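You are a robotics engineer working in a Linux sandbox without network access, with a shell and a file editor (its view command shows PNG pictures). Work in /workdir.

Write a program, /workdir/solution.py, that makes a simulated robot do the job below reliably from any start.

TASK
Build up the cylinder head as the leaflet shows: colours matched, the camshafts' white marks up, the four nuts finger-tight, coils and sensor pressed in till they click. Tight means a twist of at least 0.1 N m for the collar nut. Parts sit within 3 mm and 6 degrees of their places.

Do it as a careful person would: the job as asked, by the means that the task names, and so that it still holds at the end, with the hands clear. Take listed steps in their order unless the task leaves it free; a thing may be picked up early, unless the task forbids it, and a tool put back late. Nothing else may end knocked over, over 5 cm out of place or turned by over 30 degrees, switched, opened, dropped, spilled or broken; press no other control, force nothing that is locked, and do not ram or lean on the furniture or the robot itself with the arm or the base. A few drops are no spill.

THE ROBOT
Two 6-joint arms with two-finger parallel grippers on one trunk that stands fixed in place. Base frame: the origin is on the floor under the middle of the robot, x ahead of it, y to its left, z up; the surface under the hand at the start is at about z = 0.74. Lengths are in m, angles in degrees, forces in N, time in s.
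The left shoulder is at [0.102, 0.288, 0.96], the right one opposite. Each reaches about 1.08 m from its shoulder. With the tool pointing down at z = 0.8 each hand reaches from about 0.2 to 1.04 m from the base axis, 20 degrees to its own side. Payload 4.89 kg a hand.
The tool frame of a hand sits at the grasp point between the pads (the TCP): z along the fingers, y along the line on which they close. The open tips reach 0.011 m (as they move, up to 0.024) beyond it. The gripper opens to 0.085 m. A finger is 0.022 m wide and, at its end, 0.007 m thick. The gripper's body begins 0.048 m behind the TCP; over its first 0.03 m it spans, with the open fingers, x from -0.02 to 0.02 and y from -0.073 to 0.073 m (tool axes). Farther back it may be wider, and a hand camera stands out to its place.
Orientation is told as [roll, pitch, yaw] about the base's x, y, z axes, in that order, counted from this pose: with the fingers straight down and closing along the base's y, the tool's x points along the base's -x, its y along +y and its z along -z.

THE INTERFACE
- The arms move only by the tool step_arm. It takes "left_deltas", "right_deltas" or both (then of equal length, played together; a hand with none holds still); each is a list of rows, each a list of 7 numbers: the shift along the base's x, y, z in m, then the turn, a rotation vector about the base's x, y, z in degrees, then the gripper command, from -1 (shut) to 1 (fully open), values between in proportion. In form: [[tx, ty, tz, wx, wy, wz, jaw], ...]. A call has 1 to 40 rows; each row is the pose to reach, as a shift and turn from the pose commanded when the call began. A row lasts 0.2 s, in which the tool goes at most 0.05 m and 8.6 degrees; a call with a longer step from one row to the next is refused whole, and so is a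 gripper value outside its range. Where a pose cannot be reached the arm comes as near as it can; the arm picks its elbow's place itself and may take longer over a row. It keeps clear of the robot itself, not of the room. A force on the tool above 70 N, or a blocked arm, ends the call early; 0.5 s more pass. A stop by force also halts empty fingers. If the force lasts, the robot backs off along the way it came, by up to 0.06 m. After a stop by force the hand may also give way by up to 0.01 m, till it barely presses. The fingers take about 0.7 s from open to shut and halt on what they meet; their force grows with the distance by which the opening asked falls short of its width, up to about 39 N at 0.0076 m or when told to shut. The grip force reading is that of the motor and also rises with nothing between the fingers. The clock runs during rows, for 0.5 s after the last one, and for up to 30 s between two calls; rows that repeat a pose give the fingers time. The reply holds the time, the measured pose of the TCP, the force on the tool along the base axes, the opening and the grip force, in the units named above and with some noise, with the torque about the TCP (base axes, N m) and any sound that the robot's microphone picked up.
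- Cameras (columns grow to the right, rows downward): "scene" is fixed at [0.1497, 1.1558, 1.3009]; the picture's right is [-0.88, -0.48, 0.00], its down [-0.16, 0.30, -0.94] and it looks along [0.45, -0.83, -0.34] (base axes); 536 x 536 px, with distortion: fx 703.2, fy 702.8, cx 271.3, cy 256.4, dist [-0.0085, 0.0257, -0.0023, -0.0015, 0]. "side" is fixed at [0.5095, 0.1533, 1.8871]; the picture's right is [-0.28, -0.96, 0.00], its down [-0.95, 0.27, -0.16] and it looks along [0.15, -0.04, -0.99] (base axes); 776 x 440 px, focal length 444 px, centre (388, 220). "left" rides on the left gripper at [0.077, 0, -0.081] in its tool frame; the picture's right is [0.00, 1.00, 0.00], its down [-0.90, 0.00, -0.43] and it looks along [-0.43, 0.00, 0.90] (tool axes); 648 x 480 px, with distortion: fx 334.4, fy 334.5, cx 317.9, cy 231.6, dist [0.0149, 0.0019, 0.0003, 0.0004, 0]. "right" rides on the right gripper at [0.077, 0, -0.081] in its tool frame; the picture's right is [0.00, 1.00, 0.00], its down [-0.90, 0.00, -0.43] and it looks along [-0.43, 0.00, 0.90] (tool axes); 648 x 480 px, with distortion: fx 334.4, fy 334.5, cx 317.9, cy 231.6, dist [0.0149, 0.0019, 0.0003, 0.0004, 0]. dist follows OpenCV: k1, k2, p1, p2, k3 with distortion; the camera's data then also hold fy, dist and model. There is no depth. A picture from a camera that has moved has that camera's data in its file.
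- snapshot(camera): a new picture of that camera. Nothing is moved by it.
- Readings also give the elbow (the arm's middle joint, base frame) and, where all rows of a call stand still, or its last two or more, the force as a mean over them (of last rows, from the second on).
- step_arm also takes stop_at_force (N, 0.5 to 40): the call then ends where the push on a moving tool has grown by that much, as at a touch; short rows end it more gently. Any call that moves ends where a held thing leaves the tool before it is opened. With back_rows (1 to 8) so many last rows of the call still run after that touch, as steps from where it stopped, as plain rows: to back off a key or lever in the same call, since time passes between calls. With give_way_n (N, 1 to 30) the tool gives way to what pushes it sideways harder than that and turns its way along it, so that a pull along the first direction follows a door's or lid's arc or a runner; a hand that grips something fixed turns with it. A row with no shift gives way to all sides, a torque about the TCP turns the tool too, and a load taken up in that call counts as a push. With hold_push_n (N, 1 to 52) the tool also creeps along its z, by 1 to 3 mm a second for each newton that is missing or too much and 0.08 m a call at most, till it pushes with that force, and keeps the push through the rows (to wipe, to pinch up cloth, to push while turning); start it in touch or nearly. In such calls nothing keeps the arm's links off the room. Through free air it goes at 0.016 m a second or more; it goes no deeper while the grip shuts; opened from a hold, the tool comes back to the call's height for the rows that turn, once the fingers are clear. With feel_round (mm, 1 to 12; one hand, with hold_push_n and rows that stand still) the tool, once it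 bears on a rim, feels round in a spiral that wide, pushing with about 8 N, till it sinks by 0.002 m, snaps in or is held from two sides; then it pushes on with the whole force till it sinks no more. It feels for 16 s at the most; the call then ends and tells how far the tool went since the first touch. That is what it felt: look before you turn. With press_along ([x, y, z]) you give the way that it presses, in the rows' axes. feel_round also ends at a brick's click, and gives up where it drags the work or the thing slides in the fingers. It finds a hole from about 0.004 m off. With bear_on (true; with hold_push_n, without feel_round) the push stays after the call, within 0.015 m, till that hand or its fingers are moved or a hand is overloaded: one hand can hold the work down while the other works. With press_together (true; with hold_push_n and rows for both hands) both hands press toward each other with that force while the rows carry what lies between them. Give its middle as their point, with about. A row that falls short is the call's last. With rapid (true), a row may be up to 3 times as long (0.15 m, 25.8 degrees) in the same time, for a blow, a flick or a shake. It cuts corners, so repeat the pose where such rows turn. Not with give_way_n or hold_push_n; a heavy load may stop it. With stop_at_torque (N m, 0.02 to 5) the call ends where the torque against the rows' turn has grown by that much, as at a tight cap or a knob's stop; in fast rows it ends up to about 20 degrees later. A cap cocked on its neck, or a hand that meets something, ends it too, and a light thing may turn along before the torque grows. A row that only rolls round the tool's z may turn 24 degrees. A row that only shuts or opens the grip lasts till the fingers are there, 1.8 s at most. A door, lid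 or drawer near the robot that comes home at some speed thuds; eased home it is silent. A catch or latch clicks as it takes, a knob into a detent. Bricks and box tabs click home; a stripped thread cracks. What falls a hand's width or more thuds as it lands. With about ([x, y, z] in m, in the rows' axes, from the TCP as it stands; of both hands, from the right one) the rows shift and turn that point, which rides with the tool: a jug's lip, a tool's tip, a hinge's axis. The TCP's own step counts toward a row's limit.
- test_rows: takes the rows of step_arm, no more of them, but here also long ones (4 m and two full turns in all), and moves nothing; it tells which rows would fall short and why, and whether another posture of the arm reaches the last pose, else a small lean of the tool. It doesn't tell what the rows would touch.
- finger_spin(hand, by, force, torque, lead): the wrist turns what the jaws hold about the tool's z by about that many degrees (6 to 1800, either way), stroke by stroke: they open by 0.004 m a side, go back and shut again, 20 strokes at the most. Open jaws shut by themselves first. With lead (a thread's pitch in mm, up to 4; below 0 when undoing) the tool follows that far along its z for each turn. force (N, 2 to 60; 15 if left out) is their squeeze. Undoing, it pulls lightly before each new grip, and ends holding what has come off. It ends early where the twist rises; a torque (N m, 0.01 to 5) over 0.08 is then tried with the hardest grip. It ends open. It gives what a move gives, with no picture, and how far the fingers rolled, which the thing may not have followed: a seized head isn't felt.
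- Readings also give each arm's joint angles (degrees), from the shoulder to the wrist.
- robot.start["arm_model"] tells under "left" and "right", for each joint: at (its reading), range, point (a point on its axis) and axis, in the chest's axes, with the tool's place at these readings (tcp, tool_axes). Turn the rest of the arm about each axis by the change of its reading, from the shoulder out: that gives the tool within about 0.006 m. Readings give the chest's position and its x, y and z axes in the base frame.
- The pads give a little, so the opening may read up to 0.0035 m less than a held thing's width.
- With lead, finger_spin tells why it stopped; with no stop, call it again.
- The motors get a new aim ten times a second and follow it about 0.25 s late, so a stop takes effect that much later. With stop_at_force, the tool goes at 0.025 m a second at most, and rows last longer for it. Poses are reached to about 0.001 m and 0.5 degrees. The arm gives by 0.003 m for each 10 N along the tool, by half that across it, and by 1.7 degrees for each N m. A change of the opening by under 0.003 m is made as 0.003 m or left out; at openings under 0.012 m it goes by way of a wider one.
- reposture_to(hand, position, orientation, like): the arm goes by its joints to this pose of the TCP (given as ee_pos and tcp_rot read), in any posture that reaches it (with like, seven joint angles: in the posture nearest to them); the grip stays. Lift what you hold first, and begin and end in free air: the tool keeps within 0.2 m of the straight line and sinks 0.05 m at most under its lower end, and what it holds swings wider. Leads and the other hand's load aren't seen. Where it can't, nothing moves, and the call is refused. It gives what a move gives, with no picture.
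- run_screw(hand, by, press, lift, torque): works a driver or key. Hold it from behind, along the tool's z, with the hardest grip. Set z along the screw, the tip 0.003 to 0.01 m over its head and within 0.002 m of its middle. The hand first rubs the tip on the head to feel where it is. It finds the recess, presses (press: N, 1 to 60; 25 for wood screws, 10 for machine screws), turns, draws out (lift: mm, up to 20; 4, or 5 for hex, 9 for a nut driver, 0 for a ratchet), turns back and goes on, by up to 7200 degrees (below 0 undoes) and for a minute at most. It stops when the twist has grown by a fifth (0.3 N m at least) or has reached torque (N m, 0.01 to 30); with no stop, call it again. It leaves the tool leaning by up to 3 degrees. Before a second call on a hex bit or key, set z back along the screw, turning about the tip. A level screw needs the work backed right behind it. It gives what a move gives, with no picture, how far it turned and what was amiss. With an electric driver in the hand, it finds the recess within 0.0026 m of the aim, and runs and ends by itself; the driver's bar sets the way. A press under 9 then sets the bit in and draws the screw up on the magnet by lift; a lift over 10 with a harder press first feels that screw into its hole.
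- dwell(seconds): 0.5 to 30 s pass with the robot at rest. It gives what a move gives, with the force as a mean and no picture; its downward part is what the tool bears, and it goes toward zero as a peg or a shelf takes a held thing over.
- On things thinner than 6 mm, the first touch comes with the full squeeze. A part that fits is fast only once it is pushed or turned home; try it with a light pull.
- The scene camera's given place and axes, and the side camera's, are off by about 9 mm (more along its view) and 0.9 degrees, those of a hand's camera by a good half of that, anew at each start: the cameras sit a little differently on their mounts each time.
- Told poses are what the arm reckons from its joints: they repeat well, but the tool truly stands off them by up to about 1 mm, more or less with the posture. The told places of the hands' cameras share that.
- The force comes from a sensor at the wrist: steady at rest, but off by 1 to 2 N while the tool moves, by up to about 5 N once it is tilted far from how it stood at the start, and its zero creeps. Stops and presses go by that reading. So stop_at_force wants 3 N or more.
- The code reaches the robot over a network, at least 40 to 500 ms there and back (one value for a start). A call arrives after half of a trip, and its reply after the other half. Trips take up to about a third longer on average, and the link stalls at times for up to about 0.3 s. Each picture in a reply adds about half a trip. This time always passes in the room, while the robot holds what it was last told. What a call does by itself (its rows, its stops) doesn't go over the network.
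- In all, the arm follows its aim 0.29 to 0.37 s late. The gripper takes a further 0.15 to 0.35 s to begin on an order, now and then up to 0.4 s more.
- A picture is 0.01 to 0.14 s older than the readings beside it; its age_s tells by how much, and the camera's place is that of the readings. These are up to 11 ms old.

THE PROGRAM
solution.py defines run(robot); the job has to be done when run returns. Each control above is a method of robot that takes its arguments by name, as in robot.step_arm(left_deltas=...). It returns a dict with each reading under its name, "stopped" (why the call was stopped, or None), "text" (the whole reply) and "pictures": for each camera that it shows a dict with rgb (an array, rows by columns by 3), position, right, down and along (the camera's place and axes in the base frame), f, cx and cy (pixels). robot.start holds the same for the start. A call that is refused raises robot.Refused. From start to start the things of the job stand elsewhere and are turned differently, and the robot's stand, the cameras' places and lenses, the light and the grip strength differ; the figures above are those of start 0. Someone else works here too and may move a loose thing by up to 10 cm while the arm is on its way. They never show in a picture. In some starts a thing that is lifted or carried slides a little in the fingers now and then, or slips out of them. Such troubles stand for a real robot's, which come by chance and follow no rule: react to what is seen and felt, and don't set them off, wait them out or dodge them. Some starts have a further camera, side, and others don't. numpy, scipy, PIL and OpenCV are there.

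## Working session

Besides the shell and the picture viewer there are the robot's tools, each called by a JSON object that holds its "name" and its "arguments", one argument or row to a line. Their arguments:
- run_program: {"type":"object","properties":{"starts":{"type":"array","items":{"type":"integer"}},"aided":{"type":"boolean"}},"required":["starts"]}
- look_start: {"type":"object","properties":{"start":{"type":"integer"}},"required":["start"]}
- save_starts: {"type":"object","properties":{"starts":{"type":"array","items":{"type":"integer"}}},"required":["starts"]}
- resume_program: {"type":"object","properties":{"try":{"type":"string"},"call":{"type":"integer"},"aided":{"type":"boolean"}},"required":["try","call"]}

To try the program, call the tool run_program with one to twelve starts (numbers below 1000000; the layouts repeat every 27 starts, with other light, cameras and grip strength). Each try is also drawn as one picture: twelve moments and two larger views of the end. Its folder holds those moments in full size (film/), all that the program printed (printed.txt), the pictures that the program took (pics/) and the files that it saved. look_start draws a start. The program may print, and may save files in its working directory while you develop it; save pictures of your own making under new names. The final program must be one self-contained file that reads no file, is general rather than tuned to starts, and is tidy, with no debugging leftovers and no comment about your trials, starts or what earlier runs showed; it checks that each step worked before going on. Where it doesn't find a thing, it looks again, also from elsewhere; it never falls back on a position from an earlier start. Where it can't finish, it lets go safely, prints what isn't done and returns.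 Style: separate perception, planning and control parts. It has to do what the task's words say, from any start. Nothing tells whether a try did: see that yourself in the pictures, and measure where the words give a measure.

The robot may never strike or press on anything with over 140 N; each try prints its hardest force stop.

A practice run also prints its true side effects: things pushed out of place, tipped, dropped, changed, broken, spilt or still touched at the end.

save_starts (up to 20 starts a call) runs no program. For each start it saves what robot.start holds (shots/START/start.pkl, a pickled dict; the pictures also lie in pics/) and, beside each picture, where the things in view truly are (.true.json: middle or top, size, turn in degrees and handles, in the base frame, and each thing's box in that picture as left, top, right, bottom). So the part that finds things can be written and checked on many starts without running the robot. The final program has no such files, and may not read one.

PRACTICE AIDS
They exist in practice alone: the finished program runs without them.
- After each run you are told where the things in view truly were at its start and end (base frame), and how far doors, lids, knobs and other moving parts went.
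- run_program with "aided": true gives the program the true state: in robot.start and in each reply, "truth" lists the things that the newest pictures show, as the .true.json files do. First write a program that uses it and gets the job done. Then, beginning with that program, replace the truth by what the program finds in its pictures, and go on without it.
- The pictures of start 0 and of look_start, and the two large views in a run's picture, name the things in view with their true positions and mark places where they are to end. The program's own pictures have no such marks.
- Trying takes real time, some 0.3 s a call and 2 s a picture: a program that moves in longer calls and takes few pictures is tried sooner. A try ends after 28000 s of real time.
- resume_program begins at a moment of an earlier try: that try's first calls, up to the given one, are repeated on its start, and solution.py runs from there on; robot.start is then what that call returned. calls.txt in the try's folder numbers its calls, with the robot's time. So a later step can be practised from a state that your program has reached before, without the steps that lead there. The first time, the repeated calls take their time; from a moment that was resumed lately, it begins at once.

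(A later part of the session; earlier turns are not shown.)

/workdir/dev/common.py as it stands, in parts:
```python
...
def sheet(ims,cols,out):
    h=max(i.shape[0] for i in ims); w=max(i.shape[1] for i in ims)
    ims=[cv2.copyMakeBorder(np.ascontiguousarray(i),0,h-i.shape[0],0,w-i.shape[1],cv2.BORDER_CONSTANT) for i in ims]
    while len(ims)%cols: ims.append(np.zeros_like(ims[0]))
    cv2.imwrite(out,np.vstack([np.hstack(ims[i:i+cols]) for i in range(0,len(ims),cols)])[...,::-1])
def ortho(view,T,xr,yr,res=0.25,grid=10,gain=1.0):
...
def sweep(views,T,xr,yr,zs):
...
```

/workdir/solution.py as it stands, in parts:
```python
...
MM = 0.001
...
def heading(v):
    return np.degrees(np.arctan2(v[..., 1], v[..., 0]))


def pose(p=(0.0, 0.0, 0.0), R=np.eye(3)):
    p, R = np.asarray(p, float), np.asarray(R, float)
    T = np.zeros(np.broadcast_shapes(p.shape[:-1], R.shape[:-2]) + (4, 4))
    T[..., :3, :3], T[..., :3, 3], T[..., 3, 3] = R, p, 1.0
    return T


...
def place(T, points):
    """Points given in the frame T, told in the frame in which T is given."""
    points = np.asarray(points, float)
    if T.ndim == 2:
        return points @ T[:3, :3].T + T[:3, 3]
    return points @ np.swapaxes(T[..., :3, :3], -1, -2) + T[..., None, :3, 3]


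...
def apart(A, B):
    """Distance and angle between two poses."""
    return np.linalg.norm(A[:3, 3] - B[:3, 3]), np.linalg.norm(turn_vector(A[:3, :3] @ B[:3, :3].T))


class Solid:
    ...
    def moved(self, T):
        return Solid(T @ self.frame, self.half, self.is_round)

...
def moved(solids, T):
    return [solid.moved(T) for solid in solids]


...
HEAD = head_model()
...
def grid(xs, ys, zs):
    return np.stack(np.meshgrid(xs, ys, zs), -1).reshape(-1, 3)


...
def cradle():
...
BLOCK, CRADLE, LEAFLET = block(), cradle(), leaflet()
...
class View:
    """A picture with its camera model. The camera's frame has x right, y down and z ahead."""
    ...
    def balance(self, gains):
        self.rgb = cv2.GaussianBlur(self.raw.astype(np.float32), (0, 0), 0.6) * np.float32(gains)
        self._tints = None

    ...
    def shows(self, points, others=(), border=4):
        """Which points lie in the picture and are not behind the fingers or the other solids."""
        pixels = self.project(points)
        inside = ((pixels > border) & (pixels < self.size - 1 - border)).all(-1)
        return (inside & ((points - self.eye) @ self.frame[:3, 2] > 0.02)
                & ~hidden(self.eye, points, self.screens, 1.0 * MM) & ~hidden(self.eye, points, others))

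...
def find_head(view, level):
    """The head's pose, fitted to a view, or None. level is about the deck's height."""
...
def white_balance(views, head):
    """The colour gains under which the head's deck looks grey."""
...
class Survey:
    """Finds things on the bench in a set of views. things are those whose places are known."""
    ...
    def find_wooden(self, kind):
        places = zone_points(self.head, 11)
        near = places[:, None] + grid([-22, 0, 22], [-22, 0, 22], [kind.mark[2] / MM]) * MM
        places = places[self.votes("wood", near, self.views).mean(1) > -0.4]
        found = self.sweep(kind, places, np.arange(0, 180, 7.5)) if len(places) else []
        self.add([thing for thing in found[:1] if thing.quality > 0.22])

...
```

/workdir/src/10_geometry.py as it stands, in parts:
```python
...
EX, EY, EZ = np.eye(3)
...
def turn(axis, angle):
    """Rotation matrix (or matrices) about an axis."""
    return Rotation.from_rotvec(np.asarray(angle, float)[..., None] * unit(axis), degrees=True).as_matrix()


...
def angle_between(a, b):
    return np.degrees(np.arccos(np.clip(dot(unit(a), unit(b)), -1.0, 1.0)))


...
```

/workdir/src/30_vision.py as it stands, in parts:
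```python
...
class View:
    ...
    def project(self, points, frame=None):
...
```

View /workdir/pics/b.png

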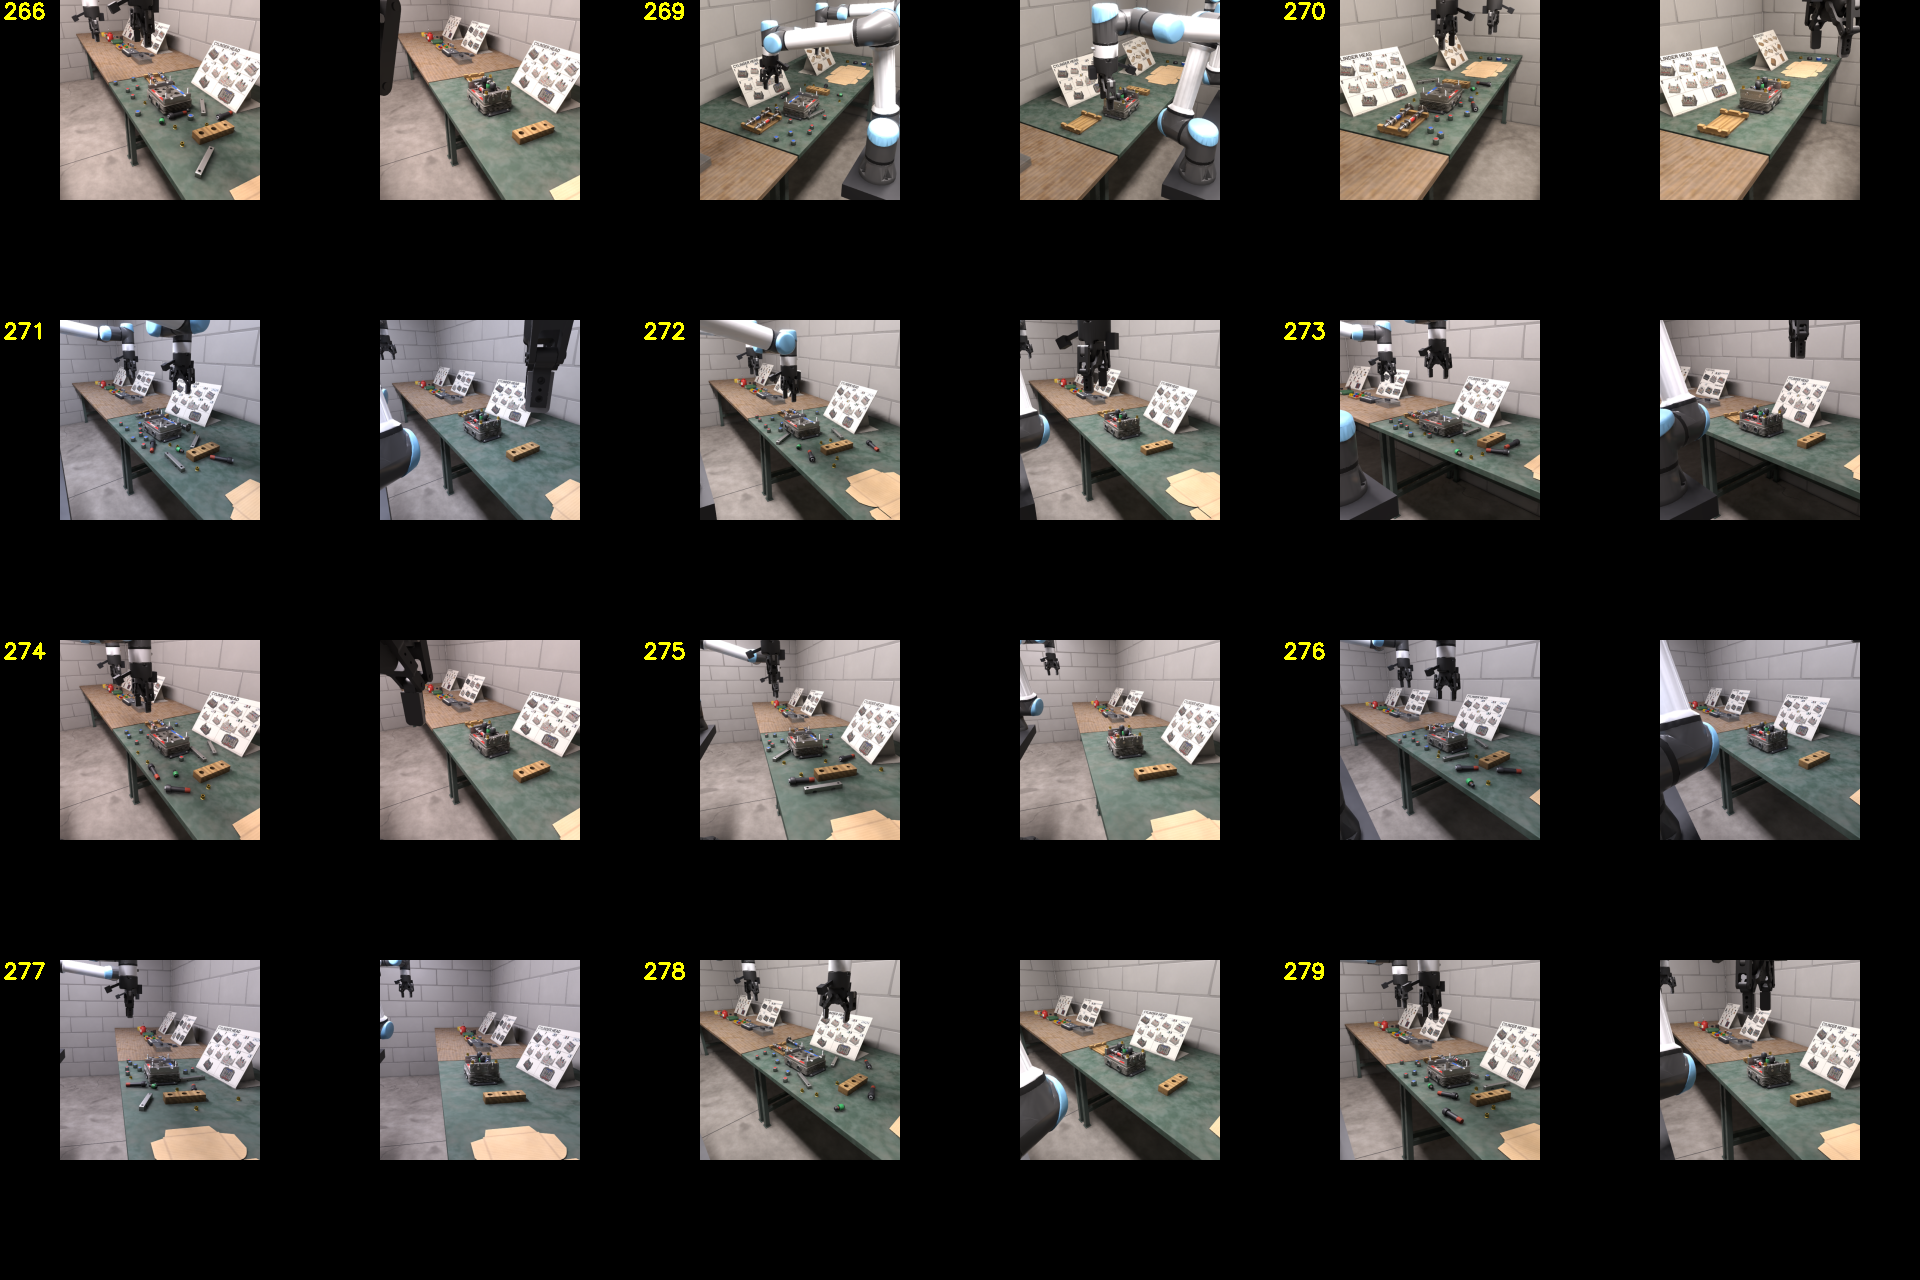

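```bash
cd /workdir; sed -n 74,183p src/36_finding.py | grep -n "def __init__" -A8; sed -n 158,183p src/36_finding.py; grep -n "parking" src/60_arm.py | head
```

```text
4:    def __init__(self, views, head, things):
5-        self.views, self.head, self.level = views, head, head[2, 3] - DECK_HEIGHT * MM
6-        self.things, self.known, self.open = [], moved(HEAD.solids, head), {}
7-        for view in views:
8-            self.open[view] = ~view.covered(view.screens + self.known, 1.5 * MM)
9-            self.open[view][[0, -1]] = self.open[view][:, [0, -1]] = False
10-        self.add(things)
11-
12-    def add(self, things):
    def sweep(self, kind, places, yaws):
        """Candidates for a large thing, from trying it at all these places and headings."""
        poses = pose(places[:, None], turn(EZ, yaws)[None]).reshape(-1, 4, 4)
        scores = np.concatenate([self.tint_scores(kind, batch, self.views)
                                 for batch in np.array_split(poses, len(poses) // 2000 + 1)])
        found = []
        while len(found) < 5 and scores.max() > 0.25:
            best = poses[np.argmax(scores)]
            scores[(np.linalg.norm(poses[:, :3, 3] - best[:3, 3], axis=1) < 0.03 * (1 + len(found)))] = -1
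            found.append(self.rated(kind, best))
        for best in best_first(found)[:1]:
            found += [self.rated(kind, best.pose @ pose(0.015 * way)) for way in (EX, -EX, EY, -EY)]
        return best_first(found)

    def find_leaflet(self):
        places = place(self.head, grid(range(-210, 211, 14), range(100, 440, 12), [-DECK_HEIGHT]) * MM)
        found = self.sweep(LEAFLET, places, heading(self.head[:3, 0]) + np.arange(-28, 29, 4.0))
        self.add([thing for thing in found[:1] if thing.quality > 0.22])

    def find_wooden(self, kind):
        places = zone_points(self.head, 11)
        near = places[:, None] + grid([-22, 0, 22], [-22, 0, 22], [kind.mark[2] / MM]) * MM
        places = places[self.votes("wood", near, self.views).mean(1) > -0.4]
        found = self.sweep(kind, places, np.arange(0, 180, 7.5)) if len(places) else []
        self.add([thing for thing in found[:1] if thing.quality > 0.22])

24:        self.parking = pose(self.kinematics.shoulder + outward @ [0.38, 0, 0.22], outward @ TOOL_DOWN)
```

View /workdir/runs/031_start269/film.png

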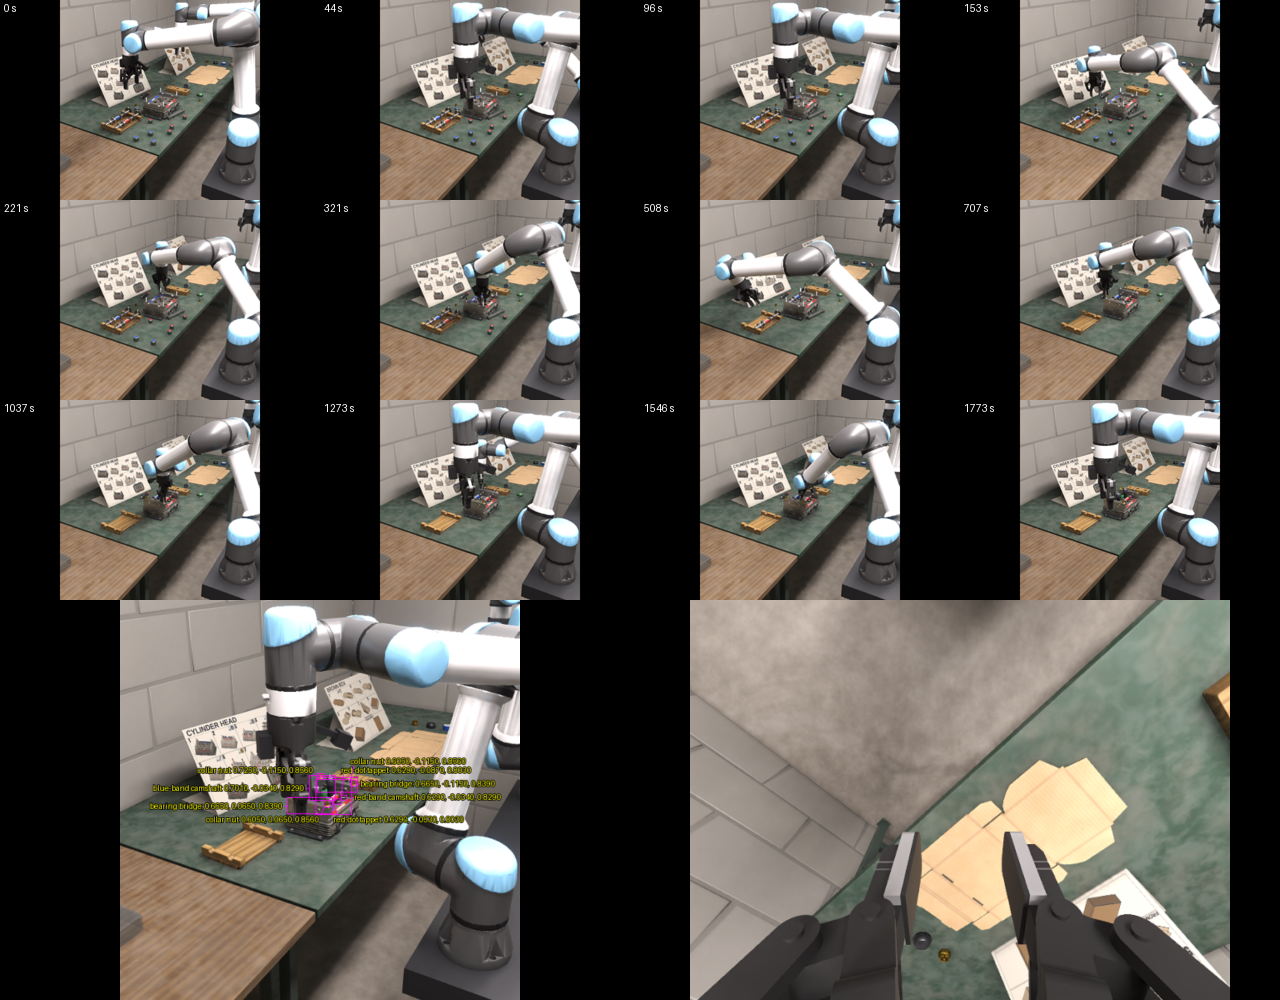

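```bash
cd /workdir; cat > dev/cradle.py <<'E'
# usage: cradle.py RUNDIR.. : how far the cradle stands from its first place, from early and late hand pictures
exec(open('dev/common.py').read())
def load(f):
    p=json.load(open(f[:-4]+'.json')); p['rgb']=cv2.imread(f)[...,::-1].copy(); return View(p)
for run in sys.argv[1:]:
    files=[f for f in sorted(glob.glob(run+'/pics/*.png'),key=lambda f:int(os.path.basename(f).split('_')[0])) if '/000_' not in f]
    early=[load(f) for f in files[:9]]
    H=next(h.pose for v in early for h in [find_head(v,0.818)] if h)
    late=[load(f) for f in files[-55:]]
    for v in early+late: v.balance(white_balance([v],H))
    s=Survey(early,H,[]); s.find_wooden(CRADLE)
    if not s.things: print(run,'not found early'); continue
    c=s.things[0]; skin=place(c.pose,CRADLE.skin)
    share=[v.shows(skin,moved(HEAD.solids,H)).mean() for v in late]; late=[late[i] for i in np.argsort(share)[-4:]]
    s=Survey(late,H,[]); places=c.pose[:3,3]+grid(range(-104,105,8),range(-104,105,8),[0])*MM
    f=s.sweep(CRADLE,places,heading(c.pose[:3,0])+np.arange(-45.,46,5))
    print(run[-3:],'q',round(c.quality,2),'shown',round(max(share),2),[(round(t.quality,2),np.round(np.multiply(apart(t.pose,c.pose),(1000,1))).tolist()) for t in f[:1]])
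E
ls -d runs/031_* | xargs -P 2 -n 6 python3 dev/cradle.py 2>&1 | sort; cmp solution.py runs/031_start279/solution.py && echo same; grep -c "open(\|#dev\|truth" solution.py; grep -n "print(" solution.py
```

```text
269 q 0.23 shown 1.0 [(np.float64(0.23), [4.0, 1.0])]
271 q 0.24 shown 0.99 [(np.float64(0.12), [7.0, 1.0])]
274 q 0.22 shown 1.0 [(np.float64(0.28), [8.0, 1.0])]
279 q 0.23 shown 0.99 [(np.float64(0.1), [4.0, 3.0])]
runs/031_start266 not found early
runs/031_start270 not found early
runs/031_start272 not found early
runs/031_start273 not found early
runs/031_start275 not found early
runs/031_start276 not found early
runs/031_start277 not found early
runs/031_start278 not found early
same
0
2966:                print(f"Setback at the {seat.name}: {trouble}.")
3006:        print(f"Stopped: {trouble}.")
3009:    print("Not done: " + ", ".join(left) if left else "The cylinder head is built up.")
```

```bash
cd /workdir; cat > dev/cradle2.py <<'E'
exec(open('dev/common.py').read())
def load(f):
    p=json.load(open(f[:-4]+'.json')); p['rgb']=cv2.imread(f)[...,::-1].copy(); return View(p)
C={266:(891,297,815,25),269:(782,237,665,-25),270:(819,305,765,25),271:(790,320,715,25),272:(845,263,765,-25),273:(825,127,765,-125),274:(887,176,815,-75),275:(782,228,715,-25),276:(856,236,715,-25),277:(815,187,765,-75),278:(815,242,765,-25),279:(790,273,715,25)}
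ims=[]
for n,(x,y,hx,hy) in C.items():
    files=[f for f in sorted(glob.glob(f'runs/031_start{n}/pics/*.png'),key=lambda f:int(os.path.basename(f).split('_')[0])) if '/000_' not in f]
    H=pose(np.array([hx,hy,818])*MM,turn(EZ,90)); T=pose(np.array([x,y,755])*MM); pts=place(T,grid(range(-60,61,20),range(-100,101,20),[0])*MM)
    k=len(files)*6//10
    for part in (files[:20],files[k:]):
        V=[load(f) for f in part]; sc=[v.shows(pts,moved(HEAD.solids,H)).mean()*(v.project(pts)[:,1]<330).mean()-angle_between(v.eye-T[:3,3],EZ)/400 for v in V]
        i=int(np.argmax(sc)); im=ortho(V[i],T,(-120,120),(-160,160),0.8,50); cv2.putText(im,f'{n} {os.path.basename(part[i])[:3]}/{os.path.basename(files[-1])[:3]}',(30,30),0,0.6,(255,255,0),2); ims.append(im)
sheet(ims,6,'pics/b.png')
E
python3 dev/cradle2.py
```

```text
(no output)
```

View /workdir/pics/b.png

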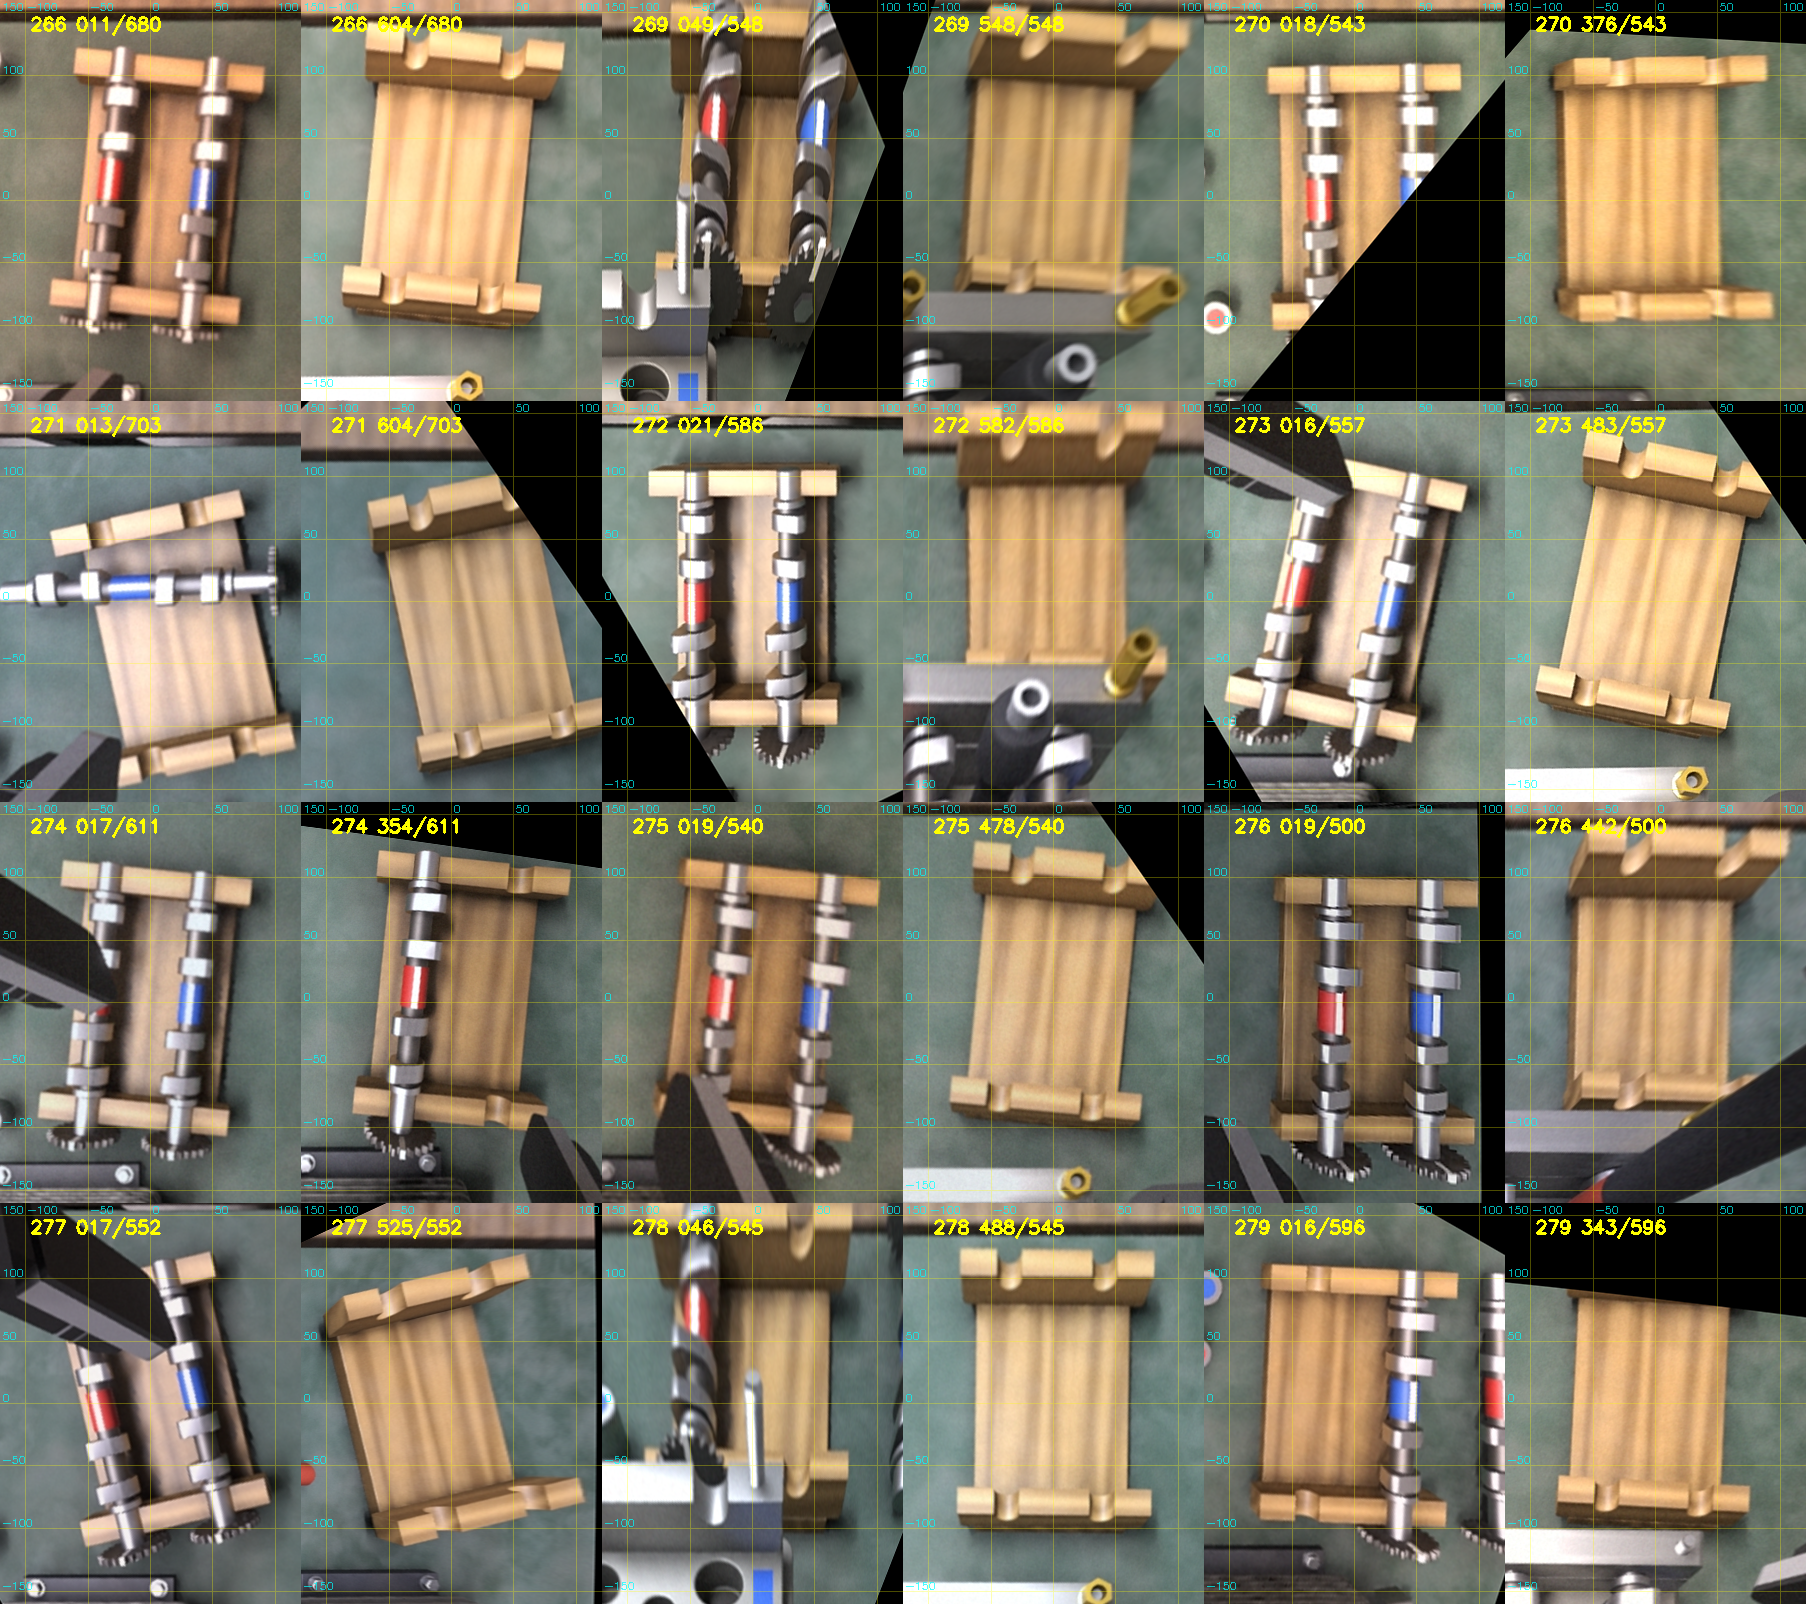

